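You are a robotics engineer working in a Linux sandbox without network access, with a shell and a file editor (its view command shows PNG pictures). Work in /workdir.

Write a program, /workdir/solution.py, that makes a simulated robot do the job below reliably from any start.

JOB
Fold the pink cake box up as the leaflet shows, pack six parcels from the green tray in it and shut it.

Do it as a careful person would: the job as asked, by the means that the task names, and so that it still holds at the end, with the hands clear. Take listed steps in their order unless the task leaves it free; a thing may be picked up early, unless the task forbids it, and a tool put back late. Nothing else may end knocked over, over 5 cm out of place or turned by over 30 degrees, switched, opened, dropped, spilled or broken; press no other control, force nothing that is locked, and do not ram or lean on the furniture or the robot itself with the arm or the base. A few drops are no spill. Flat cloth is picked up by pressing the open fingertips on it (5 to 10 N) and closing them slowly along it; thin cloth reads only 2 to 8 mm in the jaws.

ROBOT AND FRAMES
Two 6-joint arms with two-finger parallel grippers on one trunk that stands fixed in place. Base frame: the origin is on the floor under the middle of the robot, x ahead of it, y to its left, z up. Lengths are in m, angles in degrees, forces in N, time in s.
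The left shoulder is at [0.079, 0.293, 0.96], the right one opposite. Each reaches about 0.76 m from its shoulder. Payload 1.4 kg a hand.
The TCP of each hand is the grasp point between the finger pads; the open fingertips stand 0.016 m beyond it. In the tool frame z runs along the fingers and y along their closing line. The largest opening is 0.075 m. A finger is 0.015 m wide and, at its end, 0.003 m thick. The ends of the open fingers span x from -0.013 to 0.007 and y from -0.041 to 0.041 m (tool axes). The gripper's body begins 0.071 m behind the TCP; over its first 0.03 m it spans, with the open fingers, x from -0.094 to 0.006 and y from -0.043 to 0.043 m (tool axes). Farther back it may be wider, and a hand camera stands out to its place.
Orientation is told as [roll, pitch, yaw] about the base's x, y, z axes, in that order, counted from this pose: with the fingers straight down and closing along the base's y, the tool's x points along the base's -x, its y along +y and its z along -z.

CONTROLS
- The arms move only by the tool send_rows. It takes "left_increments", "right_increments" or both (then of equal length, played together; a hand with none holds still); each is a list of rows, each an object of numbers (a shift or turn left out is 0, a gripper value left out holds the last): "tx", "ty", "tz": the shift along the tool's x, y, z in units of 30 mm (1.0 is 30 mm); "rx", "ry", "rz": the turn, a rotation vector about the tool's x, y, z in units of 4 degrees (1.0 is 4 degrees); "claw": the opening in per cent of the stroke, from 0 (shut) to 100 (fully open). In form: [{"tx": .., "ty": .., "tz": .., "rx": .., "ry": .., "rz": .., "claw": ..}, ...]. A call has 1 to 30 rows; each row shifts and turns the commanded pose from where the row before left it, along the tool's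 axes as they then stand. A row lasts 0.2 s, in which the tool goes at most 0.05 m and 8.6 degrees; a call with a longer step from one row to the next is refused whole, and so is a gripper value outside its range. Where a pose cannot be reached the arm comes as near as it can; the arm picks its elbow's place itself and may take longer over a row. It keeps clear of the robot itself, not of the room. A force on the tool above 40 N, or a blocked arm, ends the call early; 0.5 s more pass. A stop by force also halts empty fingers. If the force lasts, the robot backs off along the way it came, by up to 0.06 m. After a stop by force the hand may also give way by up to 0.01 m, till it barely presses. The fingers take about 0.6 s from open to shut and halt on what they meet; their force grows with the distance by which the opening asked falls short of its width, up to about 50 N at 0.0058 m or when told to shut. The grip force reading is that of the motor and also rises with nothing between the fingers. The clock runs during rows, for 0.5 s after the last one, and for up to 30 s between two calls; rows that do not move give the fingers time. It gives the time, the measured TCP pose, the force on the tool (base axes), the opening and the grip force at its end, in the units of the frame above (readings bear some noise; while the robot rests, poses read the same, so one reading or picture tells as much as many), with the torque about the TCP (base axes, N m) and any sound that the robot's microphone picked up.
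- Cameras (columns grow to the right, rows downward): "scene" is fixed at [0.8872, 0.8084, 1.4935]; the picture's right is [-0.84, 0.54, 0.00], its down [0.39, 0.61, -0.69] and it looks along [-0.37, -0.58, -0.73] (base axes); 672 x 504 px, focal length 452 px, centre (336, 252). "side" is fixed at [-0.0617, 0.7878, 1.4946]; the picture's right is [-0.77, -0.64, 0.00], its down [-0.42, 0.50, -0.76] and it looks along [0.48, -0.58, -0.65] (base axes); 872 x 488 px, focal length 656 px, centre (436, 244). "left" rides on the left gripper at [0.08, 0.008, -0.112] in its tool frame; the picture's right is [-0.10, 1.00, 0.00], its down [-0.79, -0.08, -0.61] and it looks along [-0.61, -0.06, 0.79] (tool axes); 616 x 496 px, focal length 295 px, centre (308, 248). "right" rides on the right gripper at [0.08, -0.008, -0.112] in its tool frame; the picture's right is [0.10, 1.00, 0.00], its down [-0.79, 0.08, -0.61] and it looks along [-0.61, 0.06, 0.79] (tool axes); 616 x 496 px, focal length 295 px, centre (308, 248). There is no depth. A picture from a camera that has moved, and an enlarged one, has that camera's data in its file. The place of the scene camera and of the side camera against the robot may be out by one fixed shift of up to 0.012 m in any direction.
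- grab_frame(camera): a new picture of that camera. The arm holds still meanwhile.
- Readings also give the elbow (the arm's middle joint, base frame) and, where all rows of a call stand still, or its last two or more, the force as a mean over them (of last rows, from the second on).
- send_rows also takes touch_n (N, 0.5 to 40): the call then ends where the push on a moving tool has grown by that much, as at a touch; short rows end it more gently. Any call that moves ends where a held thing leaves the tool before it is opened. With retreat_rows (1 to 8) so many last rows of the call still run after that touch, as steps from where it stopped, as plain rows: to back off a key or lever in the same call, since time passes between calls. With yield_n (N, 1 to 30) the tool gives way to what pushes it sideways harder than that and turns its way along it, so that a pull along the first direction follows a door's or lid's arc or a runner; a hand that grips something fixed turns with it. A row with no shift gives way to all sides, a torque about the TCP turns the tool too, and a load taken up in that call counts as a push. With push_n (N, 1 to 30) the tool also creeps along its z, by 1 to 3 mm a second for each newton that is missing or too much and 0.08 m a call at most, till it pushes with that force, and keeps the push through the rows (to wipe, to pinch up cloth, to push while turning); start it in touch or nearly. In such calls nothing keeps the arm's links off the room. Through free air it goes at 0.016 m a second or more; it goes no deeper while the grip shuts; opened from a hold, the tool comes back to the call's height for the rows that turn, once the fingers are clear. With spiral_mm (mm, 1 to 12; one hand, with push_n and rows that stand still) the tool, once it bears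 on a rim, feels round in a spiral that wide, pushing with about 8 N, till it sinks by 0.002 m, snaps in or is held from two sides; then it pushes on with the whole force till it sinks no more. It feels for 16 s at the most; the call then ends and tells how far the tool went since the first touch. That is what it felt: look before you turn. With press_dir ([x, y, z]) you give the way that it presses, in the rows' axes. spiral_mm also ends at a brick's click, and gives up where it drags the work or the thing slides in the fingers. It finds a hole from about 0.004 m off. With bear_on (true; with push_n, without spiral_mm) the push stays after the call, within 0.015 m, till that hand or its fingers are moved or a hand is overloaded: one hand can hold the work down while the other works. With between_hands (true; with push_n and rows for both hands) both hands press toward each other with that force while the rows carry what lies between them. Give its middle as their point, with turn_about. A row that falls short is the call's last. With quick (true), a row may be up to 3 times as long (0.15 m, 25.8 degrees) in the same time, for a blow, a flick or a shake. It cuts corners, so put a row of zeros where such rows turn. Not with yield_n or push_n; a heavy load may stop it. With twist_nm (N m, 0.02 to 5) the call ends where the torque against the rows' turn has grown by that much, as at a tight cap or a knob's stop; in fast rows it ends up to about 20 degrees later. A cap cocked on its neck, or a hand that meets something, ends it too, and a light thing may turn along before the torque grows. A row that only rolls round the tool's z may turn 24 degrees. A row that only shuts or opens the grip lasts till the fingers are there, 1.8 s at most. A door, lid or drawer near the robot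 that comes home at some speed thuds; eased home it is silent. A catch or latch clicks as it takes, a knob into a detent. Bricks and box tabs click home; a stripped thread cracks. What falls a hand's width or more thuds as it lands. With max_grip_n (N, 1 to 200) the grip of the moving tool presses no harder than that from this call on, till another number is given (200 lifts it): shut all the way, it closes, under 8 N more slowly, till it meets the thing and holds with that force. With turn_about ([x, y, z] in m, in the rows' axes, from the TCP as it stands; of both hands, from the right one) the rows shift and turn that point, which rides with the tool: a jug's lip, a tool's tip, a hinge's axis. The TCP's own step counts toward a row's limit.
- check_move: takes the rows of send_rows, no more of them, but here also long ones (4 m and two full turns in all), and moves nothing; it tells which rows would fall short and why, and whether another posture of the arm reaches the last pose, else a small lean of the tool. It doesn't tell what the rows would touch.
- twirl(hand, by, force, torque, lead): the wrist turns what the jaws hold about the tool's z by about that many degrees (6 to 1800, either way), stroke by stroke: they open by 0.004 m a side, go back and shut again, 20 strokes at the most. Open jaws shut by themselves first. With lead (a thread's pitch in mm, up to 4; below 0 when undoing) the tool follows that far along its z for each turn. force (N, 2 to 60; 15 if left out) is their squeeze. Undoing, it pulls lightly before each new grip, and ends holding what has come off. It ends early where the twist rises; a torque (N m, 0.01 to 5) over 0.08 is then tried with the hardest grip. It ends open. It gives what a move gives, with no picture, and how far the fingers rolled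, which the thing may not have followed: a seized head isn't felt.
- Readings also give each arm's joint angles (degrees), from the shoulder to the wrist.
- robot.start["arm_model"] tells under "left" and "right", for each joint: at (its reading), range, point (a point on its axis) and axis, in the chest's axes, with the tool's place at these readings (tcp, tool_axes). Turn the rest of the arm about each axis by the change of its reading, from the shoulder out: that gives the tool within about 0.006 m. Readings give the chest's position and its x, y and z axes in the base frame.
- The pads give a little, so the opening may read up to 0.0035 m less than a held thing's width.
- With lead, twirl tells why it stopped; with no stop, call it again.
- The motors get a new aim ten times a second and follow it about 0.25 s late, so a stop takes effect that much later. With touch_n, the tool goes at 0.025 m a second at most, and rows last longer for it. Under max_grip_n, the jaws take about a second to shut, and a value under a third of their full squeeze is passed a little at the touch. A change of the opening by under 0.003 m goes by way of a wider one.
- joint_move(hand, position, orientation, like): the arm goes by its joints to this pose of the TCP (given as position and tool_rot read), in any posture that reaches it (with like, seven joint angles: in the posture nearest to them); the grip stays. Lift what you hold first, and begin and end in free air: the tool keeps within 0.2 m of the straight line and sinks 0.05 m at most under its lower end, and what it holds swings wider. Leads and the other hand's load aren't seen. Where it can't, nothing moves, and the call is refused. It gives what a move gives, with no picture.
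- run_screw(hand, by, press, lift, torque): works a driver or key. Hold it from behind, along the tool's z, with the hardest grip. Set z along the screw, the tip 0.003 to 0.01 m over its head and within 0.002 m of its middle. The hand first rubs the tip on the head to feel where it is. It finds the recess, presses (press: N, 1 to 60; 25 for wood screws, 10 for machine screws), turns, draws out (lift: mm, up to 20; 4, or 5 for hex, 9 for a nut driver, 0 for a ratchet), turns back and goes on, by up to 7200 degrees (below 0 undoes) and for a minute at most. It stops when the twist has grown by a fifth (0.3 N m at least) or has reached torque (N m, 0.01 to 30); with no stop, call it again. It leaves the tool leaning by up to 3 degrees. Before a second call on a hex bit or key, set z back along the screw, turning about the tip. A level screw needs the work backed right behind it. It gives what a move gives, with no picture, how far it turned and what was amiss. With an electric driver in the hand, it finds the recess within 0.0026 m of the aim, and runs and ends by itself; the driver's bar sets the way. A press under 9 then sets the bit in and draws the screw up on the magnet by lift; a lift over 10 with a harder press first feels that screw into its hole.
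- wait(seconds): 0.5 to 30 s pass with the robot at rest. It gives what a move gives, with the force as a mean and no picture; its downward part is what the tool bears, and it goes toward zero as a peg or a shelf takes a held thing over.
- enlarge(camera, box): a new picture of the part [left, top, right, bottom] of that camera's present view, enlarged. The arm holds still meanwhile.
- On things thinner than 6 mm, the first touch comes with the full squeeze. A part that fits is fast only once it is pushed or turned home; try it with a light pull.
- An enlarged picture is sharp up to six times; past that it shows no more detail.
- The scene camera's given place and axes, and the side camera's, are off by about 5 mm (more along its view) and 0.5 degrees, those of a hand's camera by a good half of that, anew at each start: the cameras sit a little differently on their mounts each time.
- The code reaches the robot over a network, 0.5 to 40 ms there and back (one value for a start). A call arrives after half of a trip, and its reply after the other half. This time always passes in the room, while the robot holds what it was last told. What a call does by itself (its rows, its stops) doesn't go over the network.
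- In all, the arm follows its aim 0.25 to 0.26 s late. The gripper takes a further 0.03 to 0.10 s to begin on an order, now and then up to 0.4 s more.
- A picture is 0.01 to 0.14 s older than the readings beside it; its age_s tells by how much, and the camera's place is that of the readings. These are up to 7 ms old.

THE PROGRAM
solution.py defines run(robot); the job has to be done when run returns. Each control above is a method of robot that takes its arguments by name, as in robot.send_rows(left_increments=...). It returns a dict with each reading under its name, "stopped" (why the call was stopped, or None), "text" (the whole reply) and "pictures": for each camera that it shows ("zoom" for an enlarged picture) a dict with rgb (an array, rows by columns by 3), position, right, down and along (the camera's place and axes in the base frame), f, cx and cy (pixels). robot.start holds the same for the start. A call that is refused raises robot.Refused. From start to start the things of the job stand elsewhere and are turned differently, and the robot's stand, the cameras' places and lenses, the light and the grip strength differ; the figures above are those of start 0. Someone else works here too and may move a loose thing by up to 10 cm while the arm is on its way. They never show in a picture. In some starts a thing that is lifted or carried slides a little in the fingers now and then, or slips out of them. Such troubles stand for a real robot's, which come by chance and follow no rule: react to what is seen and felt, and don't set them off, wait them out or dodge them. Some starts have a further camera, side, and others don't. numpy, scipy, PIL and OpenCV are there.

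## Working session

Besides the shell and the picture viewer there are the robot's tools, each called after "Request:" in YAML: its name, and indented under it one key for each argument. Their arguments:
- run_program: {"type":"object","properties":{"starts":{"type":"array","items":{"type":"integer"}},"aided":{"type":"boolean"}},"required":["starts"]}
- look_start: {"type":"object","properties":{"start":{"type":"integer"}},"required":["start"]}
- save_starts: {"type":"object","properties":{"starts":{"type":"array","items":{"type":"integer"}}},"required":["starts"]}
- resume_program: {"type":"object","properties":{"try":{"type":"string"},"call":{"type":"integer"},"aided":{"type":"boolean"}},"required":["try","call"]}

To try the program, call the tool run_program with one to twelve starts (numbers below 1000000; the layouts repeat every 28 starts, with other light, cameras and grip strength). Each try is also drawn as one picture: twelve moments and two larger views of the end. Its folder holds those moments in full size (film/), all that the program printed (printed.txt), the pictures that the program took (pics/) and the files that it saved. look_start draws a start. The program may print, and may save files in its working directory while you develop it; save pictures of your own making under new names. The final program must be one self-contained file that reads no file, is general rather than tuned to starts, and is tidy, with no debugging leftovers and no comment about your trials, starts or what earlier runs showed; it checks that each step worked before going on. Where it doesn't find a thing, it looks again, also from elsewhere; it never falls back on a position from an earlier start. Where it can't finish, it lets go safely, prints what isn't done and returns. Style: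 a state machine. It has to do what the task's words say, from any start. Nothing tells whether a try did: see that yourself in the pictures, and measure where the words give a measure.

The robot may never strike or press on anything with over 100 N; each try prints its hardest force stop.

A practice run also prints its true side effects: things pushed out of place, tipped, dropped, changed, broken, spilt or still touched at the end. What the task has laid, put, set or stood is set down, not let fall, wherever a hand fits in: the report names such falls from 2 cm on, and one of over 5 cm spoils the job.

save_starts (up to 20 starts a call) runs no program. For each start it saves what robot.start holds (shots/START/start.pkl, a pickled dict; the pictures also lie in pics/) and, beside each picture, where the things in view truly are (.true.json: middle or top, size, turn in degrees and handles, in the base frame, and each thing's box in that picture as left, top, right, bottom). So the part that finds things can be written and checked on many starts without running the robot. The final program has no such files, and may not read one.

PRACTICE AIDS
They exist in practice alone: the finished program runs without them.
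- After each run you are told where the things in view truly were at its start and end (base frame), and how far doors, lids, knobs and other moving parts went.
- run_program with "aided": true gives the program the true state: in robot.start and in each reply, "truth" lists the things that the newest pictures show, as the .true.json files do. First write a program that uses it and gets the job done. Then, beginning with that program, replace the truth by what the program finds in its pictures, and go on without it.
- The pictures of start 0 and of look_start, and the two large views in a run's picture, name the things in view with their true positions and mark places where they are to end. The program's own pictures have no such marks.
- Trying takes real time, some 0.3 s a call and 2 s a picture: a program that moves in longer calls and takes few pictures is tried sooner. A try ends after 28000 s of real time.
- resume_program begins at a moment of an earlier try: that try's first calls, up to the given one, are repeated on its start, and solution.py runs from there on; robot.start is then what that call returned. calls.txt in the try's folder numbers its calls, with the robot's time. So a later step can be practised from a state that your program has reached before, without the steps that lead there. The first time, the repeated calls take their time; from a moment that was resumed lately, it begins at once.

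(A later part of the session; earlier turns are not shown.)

```bash
cd /workdir && cat src/9z_job.py
```

```text
# ---------------------------------------------------------------- the job
PATIENCE = 6
EARS = ['near front ear', 'far front ear', 'far back ear', 'near back ear']
VIEWPOINTS = {'left': [mm(-90, 40, 280), mm(-110, 0, 210), mm(-40, 130, 210), mm(-40, -40, 190)],
              'right': [mm(-60, -170, 270), mm(-90, -130, 210), mm(0, -190, 200), mm(-40, -100, 190)]}
# What is left to do when a state does not get through.
STEPS = {'survey': 'find the box', 'calibrate': 'find the box', 'near_side': 'fold the side walls', 'far_side': 'fold the side walls',
         'ears': 'fold the ears in', 'front': 'fold the front wall', 'latch': 'lock the inner wall', 'lid_flaps': 'fold the lid\'s flaps',
         'back': 'fold the back wall', 'count': 'pack the parcels', 'take': 'pack the parcels', 'put': 'pack the parcels',
         'shut': 'shut the lid'}


class Job:
    """The state machine: each state is a method that does a step, checks it and names the next state."""

    def __init__(self, robot):
        self.world = World(robot.start)
        self.mover = Mover(robot, self.world)
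        self.state, self.interrupted, self.setbacks = 'survey', None, Counter()
        self.working_x = self.tray = self.hold = None
        self.rolled = False
        self.waiting, self.packed = [], set()

    def step(self):
        try:
            self.state = getattr(self, self.state)()
        except (Trouble, self.mover.robot.Refused) as trouble:
            if self.state in ('give_up', 'leave'):
                self.state = 'leave' if self.state == 'give_up' else 'done'
                return
            if self.state != 'recover':
                self.interrupted = self.state
            self.setbacks[self.interrupted] += 1
            self.state = 'recover' if self.setbacks[self.interrupted] <= PATIENCE else 'give_up'
            print(f'Trying to {STEPS[self.interrupted]}: {trouble}')

    # -------- finding things
    def survey(self):
        """Find the blank, the tray and the table's edge roughly; at a second try, from other places."""
        world, mover, tries = self.world, self.mover, sum(self.setbacks.values())
        views = {camera: View(world, camera, picture) for camera, picture in mover.robot.start['pictures'].items()}
        if tries:
            for hand, y in (('left', 0.2), ('right', -0.2)):
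                table = level_grid((0.3, y - 0.2), (0.65, y + 0.25), 0.1, TABLE).reshape(-1, 3)
                views[hand] = mover.peer(hand, np.array([0.3, y * (0.8 + 0.3 * (tries % 3)), TABLE + 0.36]), table)
            views['scene'] = mover.view('scene')
        own = [views[camera] for camera in ('scene', 'left', 'right')]
        (place, yaw, blank_match), (*self.tray, tray_match) = find_blank(own), find_tray(own)
        if min(blank_match, tray_match) < 0.5:
            raise Trouble('the blank or the tray is not to be seen')
        world.box_lie = *place[:2], yaw
        world.box_may_move(0.015, 4)
        world.study(views['scene'], 0, WIDE_REACHES)
        edge = find_table_edge([view for view in views.values() if view.arm is None], place)
        self.working_x = max(0.4, place[0] - 0.05 if edge is None else edge + 0.09)
        self.mark_tray()
        free = max(world.outline()[:, 0].max(), self.tray[0][0] + 0.15, 0.59) + 0.02
        leaning = about([0, 1, 0], 27)
        world.blocks['beyond'] = np.array([free, 0, TABLE]) + leaning @ [0.3, 0, 0], leaning, np.array([0.3, 1, 0.5])
        return 'calibrate'

    def mark_tray(self):
        place, yaw = self.tray
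        self.world.blocks['tray'] = np.r_[place[:2], TABLE], about(UP, yaw), np.r_[TRAY[:2] / 2, 0.023]

    def calibrate(self):
        """Pictures of the flat blank in unlike postures tell how each arm differs from its readings."""
        world, mover = self.world, self.mover
        for hand, eyes in VIEWPOINTS.items():
            mover.park(OTHER[hand])
            tools, good = [], 0
            for eye in eyes:
                view = mover.peer(hand, world.box_place + eye, world.in_room(EDGE_PLACE[::8]), tools, STROKE)
                tools.append(mover.aim(hand)[1])
                if good < 2:
                    world.fit_fingertips(view)
                good += world.study(view, 0, WIDE_REACHES, max(7 - 4 * good, 0))
            if good < 3:
                raise Trouble(f'the {hand} hand does not see the blank well')
        self.see_tray()
        mover.park('right')
        return 'near_side'

    def see_tray(self):
        view = self.peer_at('right', self.tray[0], 0.13)
        *tray, match = find_tray([view])
        if match > 0.6:
            self.tray = tray
        self.mark_tray()

    def peer_at(self, hand, middle, reach, unlike=()):
        """A picture of the table's top about a point."""
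        targets = level_grid(middle[:2] - reach, middle[:2] + 1.1 * reach, reach / 2, TABLE).reshape(-1, 3)
        eye = np.r_[middle[:2] - 0.04 * unit((middle - self.world.arms[hand].points[0])[:2]), TABLE + 0.17 + reach]
        return self.mover.peer(hand, eye, targets, unlike)

    def find_box(self):
        world, tools = self.world, []
        for height in (0.3, 0.36, 0.42):
            view = self.mover.peer('left', world.in_room([-0.08, 0.04, height]), world.outline(), tools)
            tools.append(self.mover.aim('left')[1])
            if world.study(view) or world.study(view, 0.12):
                return
        raise Trouble('the box is not to be found')

    # -------- folding
    def square_up(self):
        """Bring the box to where both arms work on it best; after a setback, to a slightly different place."""
        world, setbacks = self.world, self.setbacks[self.state]
        goal = np.array([0.4, 0.22, -8]) + (self.working_x - 0.4) * np.array([1, 0.4, -120])
        goal = clear_of_tray(world, goal + (setbacks > 1) * np.array([0, 0.015, 6 * (-1) ** setbacks]), 0.04)
        if lies_apart(world.box_lie, goal, *((0.012, 4) if setbacks > 1 else (0.02, 6))):
            self.mover.park('right')
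            slide_box(self.mover, goal)

    def near_side(self):
        world = self.world
        for _ in range(4):
            _, y, yaw = world.box_lie
            goal = clear_of_tray(world, np.array([self.working_x, np.clip(y, 0.2, 0.3), yaw]), 0.02)
            if lies_apart(world.box_lie, goal, 0.025, 5):
                drag_blank(self.mover, goal)
        self.raise_side('near')
        return 'far_side'

    def far_side(self):
        self.square_up()
        self.raise_side('far')
        return 'ears'

    def raise_side(self, wall):
        """A side wall that leans outward would hold its ears too high for the front wall to close over them."""
        world = self.world
        fold_flap(self.mover, wall, 66, 46)
        for press, least in ((13, 88), (18, 87), (23, 86)):
            if world.angles[wall] < least:
                crease_wall(self.mover, wall, press)
        if world.angles[wall] < 85:
            raise Trouble(f'the {wall} wall does not stay upright')
        world.expect(wall, world.angles[wall], 2)

    def ears(self):
        for ear in EARS * 3:
            if self.world.angles[ear] < 72:
                self.square_up()
                turn_ear(self.mover, ear)
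        if min(self.world.angles[ear] for ear in EARS) < 72:
            raise Trouble('an ear does not stay in')
        for ear in EARS:
            self.world.expect(ear, self.world.angles[ear], 2)
        return 'front'

    def front(self):
        """Raise the edge of the inner wall, and lift the whole front by it."""
        world, mover = self.world, self.mover
        if world.angles['front'] < 22:
            self.square_up()
            fold_flap(mover, 'inner', 40, 8)
            lift_front(mover)
        if world.angles['front'] < 22:
            raise Trouble('the front does not stay up')
        return 'latch'

    def latch(self):
        world, mover = self.world, self.mover
        clicks = mover.clicks + 2
        if self.setbacks['latch']:
            self.square_up()
        comb = roll_front(mover, propping_steps if self.rolled else rolling_steps)
        self.rolled = True
        if mover.clicks < clicks:
            press_rim(mover, comb, lambda: mover.clicks >= clicks)
        mover.park('right')
        release_front(mover, comb.section)
        if mover.clicks < clicks:
            world.loosen('front', 30, 94)
        mover.look('left')
        if world.angles['front'] < 84 and mover.clicks < clicks:
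            world.expect('rim', 50, 12)
            world.expect('inner', 50, 15)
            raise Trouble('the tabs are not in their slots')
        world.expect('front', 90, 1)
        return 'lid_flaps'

    def lid_flaps(self):
        for hinge, rest, least in (('near wing', 94, 88), ('far wing', 94, 88), ('tuck', 64, 45)):
            self.square_up()
            fold_flap(self.mover, hinge, rest, least)
        return 'back'

    def back(self):
        world, mover = self.world, self.mover
        self.square_up()
        if world.angles['back'] < 10:
            lift_lid(mover)
        if world.angles['back'] < 10:
            raise Trouble('the lid does not stay off the table')
        raise_back(mover)
        self.find_box()
        if world.angles['back'] < 30:
            raise Trouble('the back wall does not stay up')
        world.expect('back', world.angles['back'], 3)
        return 'count'

    # -------- packing
    def level_at(self, place):
        """The height of the middle of a parcel that lies here: in the box, on the tray or on the bare table."""
        on_tray = (np.abs((place - self.tray[0]) @ about(UP, self.tray[1]))[:2] < TRAY[:2] / 2).all()
        return np.r_[place[:2], PARCEL_LEVEL if on_tray or self.in_box(place) else TABLE + PARCEL[2] / 2]

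    def in_box(self, place):
        return (np.abs(self.world.in_box(place)[:2]) < 0.09).all()

    def spot(self, k):
        return Parcel(self.level_at(self.world.in_room(SPOTS[k])), self.world.box_lie[2] + 90)

    def mark_parcels(self, but=None):
        world = self.world
        others = [self.spot(k) for k in self.packed] + [parcel for parcel in self.waiting if parcel is not but]
        world.blocks = {'beyond': world.blocks['beyond'], **dict(enumerate(map(parcel_block, others)))}

    def count(self):
        """Find the six parcels: those that were set down on their spots in the box are packed, the others wait."""
        world, mover, found = self.world, self.mover, []
        places = [('right', self.tray[0], 0.15), ('left', world.in_room(RELAY / 2), 0.15),
                  ('right', (self.tray[0] + world.in_room(RELAY)) / 2, 0.2), ('left', world.box_place, 0.08)]
        if self.packed:
            places.insert(0, places.pop())
        tools = {'left': [], 'right': []}
        for hand, middle, reach in places * 2:
            mover.park(OTHER[hand])
            view = self.peer_at(hand, middle, reach, tools[hand])
            tools[hand].append(mover.aim(hand)[1])
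            found += find_parcels(view, np.r_[middle[:2], PARCEL_LEVEL], reach + 0.06)
            found.sort(key=lambda sighting: -sighting[2])
            found = [one for k, one in enumerate(found) if all(np.linalg.norm(one[0] - other[0]) > 0.028 for other in found[:k])]
            if sum(quality > 0.85 for *_, quality in found) >= len(SPOTS):
                break
        self.waiting = [Parcel(self.level_at(place), yaw) for place, yaw, _ in found[:len(SPOTS)]]
        for k in list(self.packed):
            there = [parcel for parcel in self.waiting if np.linalg.norm(parcel.place - self.spot(k).place) < 0.02]
            self.waiting = [parcel for parcel in self.waiting if not any(parcel is other for other in there)]
            if not there and len(found) >= len(SPOTS):
                self.packed.remove(k)
        if len(self.packed) == len(SPOTS):
            return 'shut'
        if not self.waiting:
            raise Trouble('a parcel is not to be found')
        return 'take'

    def goal_for(self, hold):
        """Where a hand sets its parcel down: the left one in the box, the right one within the left one's reach."""
        world = self.world
        if hold.hand == 'left':
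            free = [k for k in range(len(SPOTS)) if k not in self.packed]
            return next((self.spot(k) for k in free if plan_put(world, self.spot(k), Hold('left', 0, 0, False), 0)), self.spot(free[0]))
        place = self.level_at(world.in_room(RELAY))
        away = place - world.arms['right'].points[0]
        return Parcel(place, np.degrees(np.arctan2(away[1], away[0])) + 90 * hold.lengthwise)

    def take(self):
        """The left hand takes a parcel that it reaches with ease; else the right one fetches one for it."""
        world = self.world
        self.waiting.sort(key=lambda parcel: np.linalg.norm(parcel.place - world.box_place))
        for (hand, pivot), parcel in product((('left', 12), ('right', 24), ('left', 24)), self.waiting):
            self.mark_parcels(parcel)
            if (hand == 'right' or parcel.place[1] > -0.18) and (hold := plan_hold(world, hand, parcel, self.goal_for, pivot)):
                self.mover.park(OTHER[hand])
                self.waiting = [other for other in self.waiting if other is not parcel]
                take_parcel(self.mover, parcel, hold)
                self.hold = hold
                return 'put'
        raise Trouble('no parcel can be taken')

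    def put(self):
        world, mover, hold = self.world, self.mover, self.hold
        self.mark_parcels()
        goal = self.goal_for(hold)
        put_parcel(mover, goal, hold)
        self.hold = None
        if hold.hand == 'right':
            self.waiting.append(goal)
            return 'take'
        self.packed.add(min(range(len(SPOTS)), key=lambda k: np.linalg.norm(self.spot(k).place - goal.place)))
        return 'take' if self.waiting and len(self.packed) < len(SPOTS) else 'count'

    # -------- shutting, and leaving off
    def shut(self):
        world, mover = self.world, self.mover
        self.mark_tray()
        mover.park('right')
        down = shut_lid(mover)
        mover.park('right')
        world.expect('back', 88, 2)
        world.expect('lid', 92, 3)
        world.expect('tuck', 86, 3)
        view = mover.peer('left', world.in_room(mm(-170, -30, 240)), world.outline())
        if not down:
            world.loosen('back', 30, 90)
            world.loosen('lid', 0, 90)
            raise Trouble('the lid does not go down')
        return 'leave'

    def recover(self):
        """Let go, find the box again and take up the step that was interrupted."""
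        mover = self.mover
        if self.hold and not has_parcel(mover, self.hold.hand):
            self.hold = None
        for hand in ('right', 'left'):
            mover.let_go(hand, bool(self.hold) and self.hold.hand == hand)
        if self.interrupted in ('survey', 'calibrate'):
            return 'survey'
        mover.park('right')
        self.find_box()
        if self.interrupted in ('take', 'put'):
            return 'put' if self.hold else 'count'
        return self.interrupted

    def give_up(self):
        steps = list(dict.fromkeys(STEPS.values()))
        print('Not done:', ', '.join(steps[steps.index(STEPS[self.interrupted]):]))
        if self.hold:
            hand, pose = self.hold.hand, self.mover.aim(self.hold.hand)
            self.mover.play({hand: self.mover.along_lines(hand, [raised(pose, TABLE + 0.015 - pose[0][2])])}, touch_n=12)
        return 'leave'

    def leave(self):
        for hand in ('right', 'left'):
            self.mover.let_go(hand)
            self.mover.park(hand, STROKE)
        return 'done'


def run(robot):
    job = Job(robot)
    while job.state != 'done':
        job.step()
```

```bash
cd /workdir && cat src/1_basics.py src/2_box.py src/4_sight.py
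```

```text
"""Fold the pink cake box, pack the six parcels and shut it."""
import re
from collections import Counter, namedtuple
from functools import cached_property
from itertools import product

import cv2
import numpy as np
from scipy.spatial.transform import Rotation

TABLE = 0.72
UP = np.array([0., 0., 1.])
FINGERS_DOWN = np.diag([-1., 1., -1.])


class Trouble(Exception):
    """A step did not turn out as it should."""


def unit(v):
    v = np.asarray(v, float)
    return v / np.linalg.norm(v)


def turn(vector):
    """Rotation matrix of a rotation vector."""
    return cv2.Rodrigues(np.asarray(vector, float))[0]


def turn_vector(matrix):
    return Rotation.from_matrix(matrix).as_rotvec()


def about(axis, degrees):
    return turn(unit(axis) * np.radians(degrees))


def nearest_rotation(matrix):
    u, _, v = np.linalg.svd(matrix)
    return u @ v


def cross(a, b):
    return a[..., [1, 2, 0]] * b[..., [2, 0, 1]] - a[..., [2, 0, 1]] * b[..., [1, 2, 0]]


def spun(vectors, axis, angles):
    """Vectors turned about a unit axis, each by its own angle."""
    cos, sin = np.cos(angles)[..., None], np.sin(angles)[..., None]
    return vectors * cos + cross(axis, vectors) * sin + axis * (vectors * axis).sum(-1, keepdims=True) * (1 - cos)


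def angle_about(axis, start, end):
    """The turn about a unit axis that takes one vector toward another."""
    return np.arctan2((cross(start, end) * axis).sum(-1), (start * end).sum(-1) - (start @ axis) * (end @ axis))


def mm(*values):
    return np.array(values, float) / 1000


def ray(degrees):
    return np.array([np.cos(np.radians(degrees)), np.sin(np.radians(degrees))])


def wrapped(degrees, period=360):
    return (degrees + period / 2) % period - period / 2


# ---------------------------------------------------------------- the box
CARD = 0.003


def _mirror(outline):
    return [(-x, y) for x, y in outline[::-1]]


def _both(half):
    return half + _mirror(half)


def _panels():
    """name -> (parent, a point of the hinge, outward direction, outline); flat, in mm."""
    side = [(94.55, -83.2), (143.6, -83.2), (143.6, 83.2), (94.55, 83.2)]
    front_ear = [(97.5, -142), (131.7, -142), (141.7, -122.5), (141.7, -83.2), (97.5, -83.2)]
    back_ear = [(97.5, 83.2), (141.7, 83.2), (141.7, 119.7), (132, 139), (97.5, 139)]
    wing = [(90, 142), (99.5, 144.6), (107, 150), (114.8, 158.7), (123, 172), (131, 187),
            (131, 275), (90, 290.5)]
    panels = {
        'floor': (None, (0, 0), (0, 1), _both([(94.55, -86.6), (94.55, 86.6)])),
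        'front': ('floor', (0, -86.6), (0, -1), _both([(96, -135.7), (96, -91), (94.55, -86.6)])),
        'rim': ('front', (0, -135.7), (0, -1), _both([(92, -142.3), (92, -135.7)])),
        'inner': ('rim', (0, -142.3), (0, -1),
                  _both([(34.6, -188), (36, -191), (68, -191), (69.3, -188), (89.2, -188), (91.7, -142.3)])),
        'back': ('floor', (0, 86.6), (0, 1), _both([(94.5, 86.6), (94.5, 136)])),
        'lid': ('back', (0, 136), (0, 1), _both([(90.3, 136), (90.3, 298)])),
        'tuck': ('lid', (0, 298), (0, 1), _both([(85.3, 298), (74, 338)])),
    }
    for name, sign, flip in (('far', 1, list), ('near', -1, _mirror)):
        panels[name] = ('floor', (sign * 94.55, 0), (sign, 0), flip(side))
        panels[name + ' front ear'] = (name, (0, -83.2), (0, -1), flip(front_ear))
        panels[name + ' back ear'] = (name, (0, 83.2), (0, 1), flip(back_ear))
        panels[name + ' wing'] = ('lid', (sign * 90, 0), (sign, 0), flip(wing))
    return {name: (parent, np.array([*hinge, 0]) / 1000, np.array([*out, 0.]), np.array(outline) / 1000)
            for name, (parent, hinge, out, outline) in panels.items()}


PANELS = _panels()
SLOTS = [np.array(o) / 1000 for s in ([(33.8, -81.8), (33.8, -77.1), (70.3, -77.1), (70.3, -81.8)],)
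         for o in (s, _mirror(s))]


def carried_by(hinges):
    """The panels that move when these creases are folded."""
    moved = set(hinges)
    for name, (parent, *_) in PANELS.items():
        if parent in moved:
            moved.add(name)
    return moved


def inside(outline, points):
    """Which of the points lie within the polygon."""
    x, y = points[:, 0, None], points[:, 1, None]
    (x0, y0), (x1, y1) = outline.T, np.roll(outline, -1, 0).T
    crosses = ((y0 > y) != (y1 > y)) & (x < x0 + (y - y0) * (x1 - x0) / (y1 - y0 + 1e-12))
    return crosses.sum(1) % 2 == 1


def _edge_samples(spacing=0.004):
    """Points round the panels: their panel, place and outward normal in the flat blank, and the kind of edge."""
    samples = []
    for index, (name, (_, _, _, outline)) in enumerate(PANELS.items()):
        for loop in [outline] + (SLOTS if name == 'floor' else []):
            for a, b in zip(loop, np.roll(loop, -1, 0)):
                count = int(np.linalg.norm(b - a) / spacing)
                out = unit([(b - a)[1], (a - b)[0]])
                for k in range(count):
                    point = a + (k + 0.5) / count * (b - a)
                    creased = any(inside(panel[3], (point + 0.0008 * out)[None])[0] for panel in PANELS.values())
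                    kind = 'slot' if loop is not outline else 'crease' if creased else 'cut'
                    if kind != 'crease' or k % 2:
                        samples.append((index, [*point, 0], [*out, 0], kind))
    return map(np.array, zip(*samples))


EDGE_OWNER, EDGE_PLACE, EDGE_NORMAL, EDGE_KIND = _edge_samples()


def panel_frames(angles):
    """Turn and shift of each panel from the flat blank to the box's frame."""
    frames = {}
    for name, (parent, hinge, out, _) in PANELS.items():
        if parent is None:
            frames[name] = np.eye(3), np.zeros(3)
            continue
        turn, shift = frames[parent]
        fold = turn @ cv2.Rodrigues(np.array([out[1], -out[0], 0]) * np.radians(angles.get(name, 0.)))[0]
        frames[name] = fold, turn @ hinge + shift - fold @ hinge
    return frames


# ---------------------------------------------------------------- seeing
HINGES = [name for name in PANELS if name != 'floor']
# The state that the pictures keep up to date: errors of both arms and of the scene camera, the box's
# turn and place, the angles of its creases, and the play in the arm at the latest picture.
ERRORS = {'left': slice(0, 48), 'right': slice(48, 96)}
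SCENE, BOX, CREASES, PLAY = slice(96, 102), slice(102, 108), slice(108, 122), slice(122, 128)
STATES = 128
WIDE_REACHES = (12, 12, 8, 8, 5, 5, 3, 3, 3)
Edges = namedtuple('Edges', 'owner points pixels normals flat cut banded')
OTHER = {'left': 'right', 'right': 'left'}


def sample(image, pixels):
    pixels = (np.atleast_3d(pixels) if pixels.ndim > 2 else pixels[None]).astype(np.float32) - 0.5
    return cv2.remap(image, pixels[..., 0], pixels[..., 1], cv2.INTER_LINEAR, borderMode=cv2.BORDER_REPLICATE)


def blurred(image, width):
    return cv2.GaussianBlur(image, (0, 0), width)


class View:
    """A picture, and where its camera stood."""

    def __init__(self, world, camera, picture):
        self.world, self.arm = world, world.arms.get(camera)
        self.rgb, self.f = picture['rgb'], picture['f']
        self.centre = np.array([picture['cx'], picture['cy']])
        self.given = camera_pose(picture)
        self.log = np.log(self.rgb.astype(np.float32) + 25)
        self.pinkness = np.clip(self.log[..., 2] - self.log[..., 1], -0.3, 0.08)
        self.magenta = self.log @ np.float32([1, -2, 1])
        self.locate()
        self.hidden = self.behind_robot()

    def locate(self):
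        """Update the camera's true pose, and how it turns and shifts with the state."""
        state, slopes = self.world.state, np.zeros((6, STATES))
        if self.arm is None:
            self.axes, self.place = turn(state[SCENE][:3]) @ self.given[1], self.given[0] + state[SCENE][3:]
            slopes[:, SCENE] = np.eye(6)
        else:
            arm, first = self.arm, ERRORS[self.arm.name].start
            place, axes = arm.corrected(*self.given)
            tcp, tool, points, joint_axes, links = arm.true_chain(arm.joints)
            mount, play = arm.errors[MOUNT], state[PLAY]
            place, axes = place + tool @ mount[3:], turn(tool @ mount[:3]) @ axes
            self.place = tcp + turn(play[:3]) @ (place - tcp) + play[3:]
            self.axes = turn(play[:3]) @ axes
            for i, torque in enumerate(arm.weight_torques(arm.joints)):
                k = first + 6 * i
                slopes[:3, k:k + 3] = slopes[3:, k + 3:k + 6] = links[i]
                slopes[3:, k:k + 3] = cross(links[i].T, place - points[i]).T
                slopes[:, first + SAG.start + i] = torque * np.r_[joint_axes[i], cross(joint_axes[i], place - points[i])]
            k = first + MOUNT.start
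            slopes[:3, k:k + 3] = slopes[3:, k + 3:k + 6] = tool
            slopes[:, PLAY] = np.eye(6)
            slopes[3:, PLAY.start:PLAY.start + 3] = cross(np.eye(3), place - tcp).T
        self.slopes = slopes

    def depth(self, points):
        return (points - self.place) @ self.axes[:, 2]

    def project(self, points):
        seen = (points - self.place) @ self.axes
        return self.centre + self.f * seen[..., :2] / np.maximum(seen[..., 2:], 0.004)

    def on_level(self, pixels, height):
        """Where the rays of these pixels meet a level plane."""
        rays = np.concatenate([(pixels - self.centre) / self.f, np.ones_like(pixels[..., :1])], -1) @ self.axes.T
        return self.place + rays * (height - self.place[2]) / np.minimum(rays[..., 2:], -1e-3)

    def pixel_slopes(self, points, normals):
        """Pixels that the points move along the normals for each metre in the room."""
        seen = (points - self.place) @ self.axes
        slope = np.column_stack([normals, -(normals * seen[:, :2]).sum(1) / seen[:, 2]]) * self.f / seen[:, 2:]
        return slope @ self.axes.T

    @cached_property
    def bands(self):
        """How much each pixel looks like the grey cut edge of the card, seen against more card."""
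        magenta = np.clip(self.magenta, -0.05, 0.35)
        return (blurred(magenta, 5) - blurred(magenta, 1.5)) / 0.05

    def edge_match(self, reach):
        """A function that scores edge points: by the band there, or by how much more like card it is inside than outside."""
        cardness = blurred(self.pinkness / 0.2 + self.log[..., 2] / 2 + np.clip(self.magenta, -0.15, 0.25) / 0.6, 0.43 * reach)
        bands = cv2.dilate(self.bands, np.ones((int(reach) // 2 * 2 + 1,) * 2))

        def match(pixels, normals, banded):
            contrast = sample(cardness, pixels - reach * normals) - sample(cardness, pixels + reach * normals)
            return (np.clip(np.where(banded, sample(bands, pixels), contrast), -0.1, 1) - 0.3).sum(-1)

        return match

    def area_match(self, shrink=4):
        """A function that scores panels by the pink, less the other colours, that they cover (in pixels)."""
        pink = np.clip((blurred(self.magenta, 1.5) - 0.08) / 0.1, -1, 1)
        pink[self.hidden | (self.rgb[..., 1] > 245) | (self.magenta < -0.45)] = 0
        height, width = np.array(pink.shape) // shrink
        pink = cv2.resize(pink[:height * shrink, :width * shrink], (width, height), interpolation=cv2.INTER_AREA)
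        return lambda frames: shrink ** 2 * (pink * self.silhouette(frames, shrink)).sum()

    def silhouette(self, frames, shrink=1):
        """Which pixels these panels cover, in a picture made smaller by this factor."""
        mask = np.zeros(np.array(self.hidden.shape) // shrink, np.uint8)
        for name, (fold, shift) in frames.items():
            corners = PANELS[name][3] @ fold[:, :2].T + shift
            depths = self.depth(corners) - 0.02
            if depths.min() < 0:
                corners = np.array([point for a, b, da, db in zip(corners, np.roll(corners, -1, 0), depths, np.roll(depths, -1))
                                    for point in [a] * int(da > 0) + ([a + (b - a) * da / (da - db)] if da * db < 0 else [])])
            if len(corners):
                cv2.fillPoly(mask, [np.round(16 * (self.project(corners) / shrink - 0.5)).astype(np.int32)], 1, shift=4)
        return mask

    def behind_robot(self):
        mask = np.zeros(self.rgb.shape[:2], np.uint8)
        for arm in self.world.arms.values():
            for body in arm.bodies()[:4 if arm is self.arm else None]:
                if (self.depth(body) > 0.02).all() or arm is self.arm:
                    corners = np.clip(self.project(body), -5000, 5000).astype(np.int32)
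                    cv2.fillConvexPoly(mask, cv2.convexHull(corners), 1)
        return cv2.dilate(mask, np.ones((13, 13))) > 0

    def shows(self, points):
        """Which of the points lie in the picture and not behind the robot."""
        pixels, (height, width) = self.project(points), self.hidden.shape
        shown = (self.depth(points) > 0.03) & (pixels > 3).all(1) & (pixels < [width - 3, height - 3]).all(1)
        shown[shown] = ~self.hidden[pixels[shown, 1].astype(int), pixels[shown, 0].astype(int)]
        return shown


class World:
    """What is known of the arms' errors and of the box; every picture refines it (a Kalman filter)."""

    def __init__(self, start):
        self.state, self.cover = np.zeros(STATES), np.zeros((STATES, STATES))
        self.arms = {name: Arm(name, start, self.state[part]) for name, part in ERRORS.items()}
        for name, part in ERRORS.items():
            self.cover[part, part] = self.arms[name].error_spread()
        self.doubt(SCENE, [np.radians(0.6)] * 3 + [0.01] * 3)
        self.doubt(BOX, [1e-3] * 3 + [1e-4] * 3)
        self.doubt(CREASES, [0.3] * len(HINGES))
        self.state[BOX.stop - 1] = TABLE + CARD / 2
        self.blocks, self.loose = {}, {}

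    def doubt(self, part, spread):
        self.cover[part, part] += np.diag(np.square(spread))

    def box_may_move(self, distance, degrees):
        self.doubt(BOX, [0, 0, np.radians(degrees), distance, distance, 0])

    def expect(self, hinge, angle, spread):
        k = CREASES.start + HINGES.index(hinge)
        self.state[k], self.cover[k], self.cover[:, k] = angle, 0, 0
        self.cover[k, k] = spread ** 2
        self.loose = {hinges: ballot for hinges, ballot in self.loose.items() if hinge not in hinges}

    def loosen(self, hinge, least, most):
        self.loosen_together([hinge], np.arange(least, most + 0.1, 2)[:, None])

    def loosen_together(self, hinges, options):
        """From now on, the pictures vote on which of these sets of angles the creases have."""
        options = np.array(options, float)
        for hinge, angles in zip(hinges, options.T):
            self.expect(hinge, np.median(angles), 30)
        self.loose[tuple(hinges)] = options, np.zeros(len(options))

    @property
    def angles(self):
        return dict(zip(HINGES, self.state[CREASES]))

    @property
    def box_axes(self):
        tilt_x, tilt_y, yaw = self.state[BOX][:3]
        return turn([tilt_x, tilt_y, 0]) @ turn([0, 0, yaw])

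    @property
    def box_place(self):
< truncated lines 343-354 >
...x(self, pivot, shift, degrees):
        place = pivot + about(UP, degrees) @ (self.box_place - pivot) + shift
        self.box_lie = *place[:2], self.box_lie[2] + degrees

    def outline(self, panels=tuple(PANELS)):
        """The corners of these panels in the room."""
        return np.vstack([PANELS[name][3] @ fold[:, :2].T + shift for name, (fold, shift) in self.frames().items() if name in panels])

    def in_room(self, points):
        return self.box_place + np.asarray(points) @ self.box_axes.T

    def in_box(self, points):
        return (np.asarray(points) - self.box_place) @ self.box_axes

    def frames(self, angles=None):
        axes, place = self.box_axes, self.box_place
        return {name: (axes @ fold, place + axes @ shift)
                for name, (fold, shift) in panel_frames(angles or self.angles).items()}

    def gaps(self, points, ignore=(), angles=None):
        """How far the points are from the table and the things on it."""
        gaps = points[..., 2] - TABLE - CARD
        for name, (fold, shift) in self.frames(angles).items():
            outline = PANELS[name][3]
            if name not in ignore and (outline @ fold[2, :2]).max() + shift[2] > TABLE + 0.006:
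                low, high = np.r_[outline.min(0), -CARD / 2], np.r_[outline.max(0), CARD / 2]
                gaps = np.minimum(gaps, gap_to_block((points - shift) @ fold, low, high))
        for place, axes, half in self.blocks.values():
            gaps = np.minimum(gaps, gap_to_block((points - place) @ axes, -half, half))
        return gaps

    def room_for(self, hand, tcps, tools, opening, ignore=(), angles=None, other=None, berth=0.008, rough=False):
        """For each pose of a hand, the room that it has to spare; below 0 it comes too near to something.

        The other arm is given a berth. It counts where it stands, unless blocks are given in its stead.
        """
        skin, needed = (values[::13 if rough else 1] for values in hand_skin(opening))
        points = tcps[:, None] + skin @ np.swapaxes(tools, 1, 2)
        spare = (self.gaps(points, ignore, angles) - needed).min(1)
        other = self.arms[OTHER[hand]].blocks() if other is None else other
        if other:
            spine = self.arms[hand].spine(self.arms[hand].reach(tcps, tools)[0])
            points, needed = np.hstack([points, spine]), np.r_[needed, [LINK] * spine.shape[1]] + berth
            low, high = points.min((0, 1)), points.max((0, 1))
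            for place, axes, half in other:
                if gap_to_block(place, low, high) < np.linalg.norm(half) + 0.08:
                    spare = np.minimum(spare, (gap_to_block((points - place) @ axes, -half, half) - needed).min(1))
        return spare

    def edges(self, view, frames, which=None):
        """Those of the edge points that the view should show.

        Against the table an edge is an outline: one that points up shows its white cut, and counts at the far face of
        the card, the others at the near one. Against more card, only the band of a cut edge is to be seen.
        """
        index = np.arange(len(EDGE_OWNER)) if which is None else np.flatnonzero(which)
        owner, kind = EDGE_OWNER[index], EDGE_KIND[index]
        folds, shifts = (np.array(v)[owner] for v in zip(*frames.values()))
        points = np.einsum('nij,nj->ni', folds, EDGE_PLACE[index]) + shifts
        outward, face = np.einsum('nij,nj->ni', folds, EDGE_NORMAL[index]), folds[:, :, 2]
        rays = (view.place - points) / np.linalg.norm(view.place - points, axis=1, keepdims=True)
        facing = (rays * face).sum(1)
        cut = (outward[:, 2] > 0.35) & ((rays * outward).sum(1) > 0.25)
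        pixels = view.project(points)
        along = view.project(points + 1e-4 * cross(face, outward)) - pixels
        normals = along[:, ::-1] * [1, -1] / (np.linalg.norm(along, axis=1, keepdims=True) + 1e-12)
        normals *= np.where((normals * (view.project(points + 1e-4 * outward) - pixels)).sum(1) < 0, -1, 1)[:, None]
        card = view.silhouette(frames)
        beyond, within = (sample(card, np.clip(pixels + side * normals, -9, 9999))[0] > 0 for side in (4, -4))
        banded = cut & (kind == 'cut') & beyond & within
        points = points + face * (np.where(cut == (facing > 0), -CARD / 2, CARD / 2) * ~banded)[:, None]
        seen = view.shows(points) & (banded | (~beyond | (kind == 'slot')) & (np.abs(facing) > 0.1))
        for k, (name, (fold, shift)) in enumerate(frames.items()):
            eye, ends = (view.place - shift) @ fold, (points - shift) @ fold
            through = seen & (owner != k) & (ends[:, 2] * eye[2] < 0)
            if through.any():
                share = ends[through, 2:] / (ends[through, 2:] - eye[2])
                seen[through] = ~inside(PANELS[name][3], ends[through] + share * (eye - ends[through]))
        return Edges(owner[seen], points[seen], view.project(points[seen]), normals[seen], face[seen, 2] > 0.97, cut[seen], banded[seen])

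    def edge_slopes(self, view, frames, points, normals, owner):
        """How far the edge points move along their pixel normals with each part of the state."""
        pull = view.pixel_slopes(points, normals)
        slopes = -np.hstack([cross(points - view.place, pull), pull]) @ view.slopes
        slopes[:, BOX] = np.hstack([cross(points - self.box_place, pull), pull])
        for index, name in enumerate(PANELS):
            mine = owner == index
            while PANELS[name][0] and mine.any():
                (fold, shift), (parent, hinge, out, _) = frames[name], PANELS[name]
                motion = cross(fold @ cross(out, UP), points[mine] - fold @ hinge - shift)
                slopes[mine, CREASES.start + HINGES.index(name)] = np.radians((motion * pull[mine]).sum(1))
                name = parent
        return slopes

    def fresh_play(self):
        self.state[PLAY], self.cover[PLAY], self.cover[:, PLAY] = 0, 0, 0
        self.doubt(PLAY, [np.radians(0.12)] * 3 + [0.0004] * 3)

    def fit_box(self, view, reaches):
        """Lay the model's edges on those in the picture. Returns the share found and the number looked for."""
        self.fresh_play()
        before, known = self.state.copy(), np.linalg.inv(self.cover)
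        coarse, fine = blurred(view.pinkness, 2) / 0.02, blurred(view.pinkness, 1) / 0.025
        blue, magenta = blurred(view.log[..., 2], 0.7) / 0.05, blurred(np.clip(view.magenta, -0.2, 0.3), 1) / 0.04
        for reach in reaches:
            view.locate()
            frames = self.frames()
            edges = self.edges(view, frames)
            if len(edges.points) < 20:
                self.state[:] = before
                return 0., len(edges.points)
            offsets, strengths = np.select(
                [edges.banded, edges.flat, edges.cut, True],
                [find_steps(image, edges.pixels, edges.normals, reach, image is view.bands)
                 for image in (view.bands, *((coarse, coarse) if reach > 6 else (blue, fine)), magenta)])
            slopes = self.edge_slopes(view, frames, edges.points, edges.normals, edges.owner)
            trust, step = np.clip(strengths, 0, 1), np.zeros(STATES)
            for _ in range(5):
                misses = offsets - slopes @ step
                weights = trust / (1 + (4 * misses / reach) ** 2) ** 2 / (reach / 2.5) ** 2
                information = known + slopes.T @ (slopes * weights[:, None])
                step = np.linalg.solve(information, slopes.T @ (weights * offsets) - known @ (self.state - before))
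            self.state += step
        self.cover = np.linalg.inv(information)
        self.cover = (self.cover + self.cover.T) / 2
        view.locate()
        return np.mean((np.abs(misses) < 1.2 + 0.0003 * view.f / view.depth(edges.points)) & (trust > 0.5)), len(misses)

    def search_place(self, view, distance, degrees):
        """Try places and turns of the box for the best match with the picture."""
        edges = self.edges(view, self.frames(), ~edges_of(carried_by(self.unseen())))
        if len(edges.points) < 20:
            return
        points, normals, banded = (v[::1 + len(v) // 150] for v in (edges.points, edges.normals, edges.banded))
        match = view.edge_match(max(3, 0.09 * distance * view.f / np.median(view.depth(points))))
        steps, middle, best = np.linspace(-distance, distance, 21), points.mean(0), (-np.inf,)
        shifts = np.stack(np.meshgrid(steps, steps, [0.]), -1).reshape(-1, 3)
        for yaw in np.linspace(-degrees, degrees, 11):
            turned = middle + (points - middle) @ about(UP, yaw).T
            scores = (match(view.project(turned + shifts[:, None]), normals, banded)
                      - 8 * np.linalg.norm(shifts, axis=1) / distance - 8 * abs(yaw) / degrees)
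            if scores.max() > best[0]:
                best = scores.max(), shifts[scores.argmax()], yaw
        self.move_box(middle, *best[1:])
        self.box_may_move(0.004, 1.5)

    def unseen(self):
        return [hinge for hinges, (_, votes) in self.loose.items() if not votes.any() for hinge in hinges]

    def search_creases(self, view):
        """Add the picture's votes for the angles of the loose creases."""
        edge_match, area_match, unseen = view.edge_match(3), view.area_match(), self.unseen()
        for hinges, (options, votes) in list(self.loose.items()):
            mine, votes = edges_of(carried_by(hinges)), votes.copy()
            scale = (np.median(view.depth(self.outline(carried_by(hinges)))) / view.f) ** 2 / 6e-5
            for k, option in enumerate(options):
                frames = self.frames({**self.angles, **dict(zip(hinges, option))})
                edges = self.edges(view, frames, mine)
                votes[k] += scale * area_match(frames) + (edge_match(edges.pixels, edges.normals, edges.banded)[0] if len(edges.pixels) else 0)
            if np.ptp(votes) > 3:
                best = options[votes.argmax()]
                if hinges[0] in unseen or np.abs(best - [self.angles[hinge] for hinge in hinges]).max() > 5:
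                    for hinge, angle in zip(hinges, best):
                        self.expect(hinge, angle, 4)
                self.loose[hinges] = options, votes - votes.max()

    def study(self, view, distance=0.02, reaches=(8, 5, 5, 3, 3, 3), askew=0):
        """Learn from a picture if it shows the box within this distance of where it was. Returns whether it does."""
        before = self.state.copy(), self.cover.copy(), dict(self.loose)
        self.doubt(CREASES, [0.5] * len(HINGES))
        if askew:
            self.aim_roughly(view, askew)
        if distance > 0.02:
            self.search_place(view, distance, 200 * distance)
        if distance:
            self.search_place(view, 0.02, 5)
        self.search_creases(view)
        share, count = self.fit_box(view, reaches)
        if share > 0.38 and count > 30:
            return True
        self.state[:], self.cover, self.loose = before
        view.locate()
        return False

    def aim_roughly(self, view, degrees):
        """Turn a camera of uncertain aim till the card's outline falls on pink."""
        pinkness, edges = blurred(view.pinkness, 2.5), self.edges(view, self.frames())
        rays = np.column_stack([(edges.pixels - view.centre) / view.f, np.ones(len(edges.pixels))])
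        steps = np.radians(np.arange(-degrees, degrees + 0.1))

        def score(change):
            turned = rays @ turn(change)
            moved = view.centre + view.f * turned[:, :2] / turned[:, 2:]
            return (sample(pinkness, moved - 4 * edges.normals) - sample(pinkness, moved + 4 * edges.normals)).sum()

        if len(rays) > 20:
            best = max(((a, b, c) for a in steps for b in steps for c in np.radians([-3, 0, 3])), key=score)
            self.measure(view.slopes[:3], view.axes @ best, np.radians(1.5))
            view.locate()

    def measure(self, slopes, misses, spread):
        gain = self.cover @ slopes.T @ np.linalg.inv(slopes @ self.cover @ slopes.T + spread ** 2 * np.eye(len(misses)))
        self.state += gain @ misses
        self.cover = self.cover - gain @ slopes @ self.cover

    def fit_fingertips(self, view):
        """Find the open fingertips in a hand's own picture: they tell how its camera is mounted."""
        arm, found = view.arm, 0
        grey = blurred(view.log.mean(2), 0.8)
        for side in (1, -1):
            self.fresh_play()
            view.locate()
            tcp, tool = arm.pose
            corners = (mm((5, 7.2, -10), (5, 2.7, 15), (5, 2, 16), (5, 0.4, 16), (4, 0, 16), (-6, 0, 16), (-18, 0, 3))
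                       + [0, arm.opening / 2, 0]) * [1, side, 1]
            pixels = view.project(tcp + corners @ tool.T)
            line = np.vstack([np.linspace(a, b, n + 2)[1:-1] for a, b, n in zip(pixels, pixels[1:], (10, 2, 4, 2, 6, 4))])
            normals = np.vstack([[unit([(b - a)[1], (a - b)[0]])] * n
                                 for a, b, n in zip(pixels, pixels[1:], (10, 2, 4, 2, 6, 4))]) * -side
            shift = np.zeros(2)
            for reach, pitch in ((24, 1), (1.5, 0.125)):
                shifts = shift + np.stack(np.meshgrid(*[np.arange(-reach, reach + 0.01, pitch)] * 2), -1).reshape(-1, 2)
                moved = line + shifts[:, None]
                contrast = sample(grey, moved + normals) - sample(grey, moved - normals)
                score = np.minimum(contrast, 0.25 if pitch == 1 else 9).mean(1)
                shift = shifts[score.argmax()]
            if np.percentile(contrast[score.argmax()], 15) > 0.15:
                apex = np.repeat([tcp + tool @ corners[2]], 2, 0)
                pull = view.pixel_slopes(apex, np.eye(2))
                slopes, k = np.zeros((2, STATES)), ERRORS[arm.name].start + MOUNT.start
                slopes[:, k:k + 6] = -np.hstack([cross(apex - view.place, pull) @ tool, pull @ tool])
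                self.measure(slopes, shift, 0.5)
                found += 1
        view.locate()
        return found


def edges_of(panels):
    return np.isin(EDGE_OWNER, [index for index, name in enumerate(PANELS) if name in panels])


def gap_to_block(points, low, high):
    beyond = np.maximum(low - points, points - high)
    return np.linalg.norm(np.maximum(beyond, 0), axis=-1) + np.minimum(beyond.max(-1), 0)


def find_steps(image, pixels, normals, reach, peaks=False):
    """Along each normal, how far off the image falls most steeply (or peaks), and by how much."""
    steps = np.arange(-reach, reach + 0.1, 0.5)
    profile = sample(image, pixels[:, None] + steps[:, None] * normals[:, None])
    falls, steps = profile[:, 1:-1] if peaks else profile[:, :-2] - profile[:, 2:], steps[1:-1]
    best = np.clip((falls * np.exp(-0.5 * (steps / reach) ** 2)).argmax(1), 1, len(steps) - 2)
    left, middle, right = (falls[np.arange(len(best)), best + k] for k in (-1, 0, 1))
    between = np.clip(0.5 * (left - right) / np.minimum(left - 2 * middle + right, -1e-9), -1, 1)
    return steps[best] + 0.5 * between, middle
```

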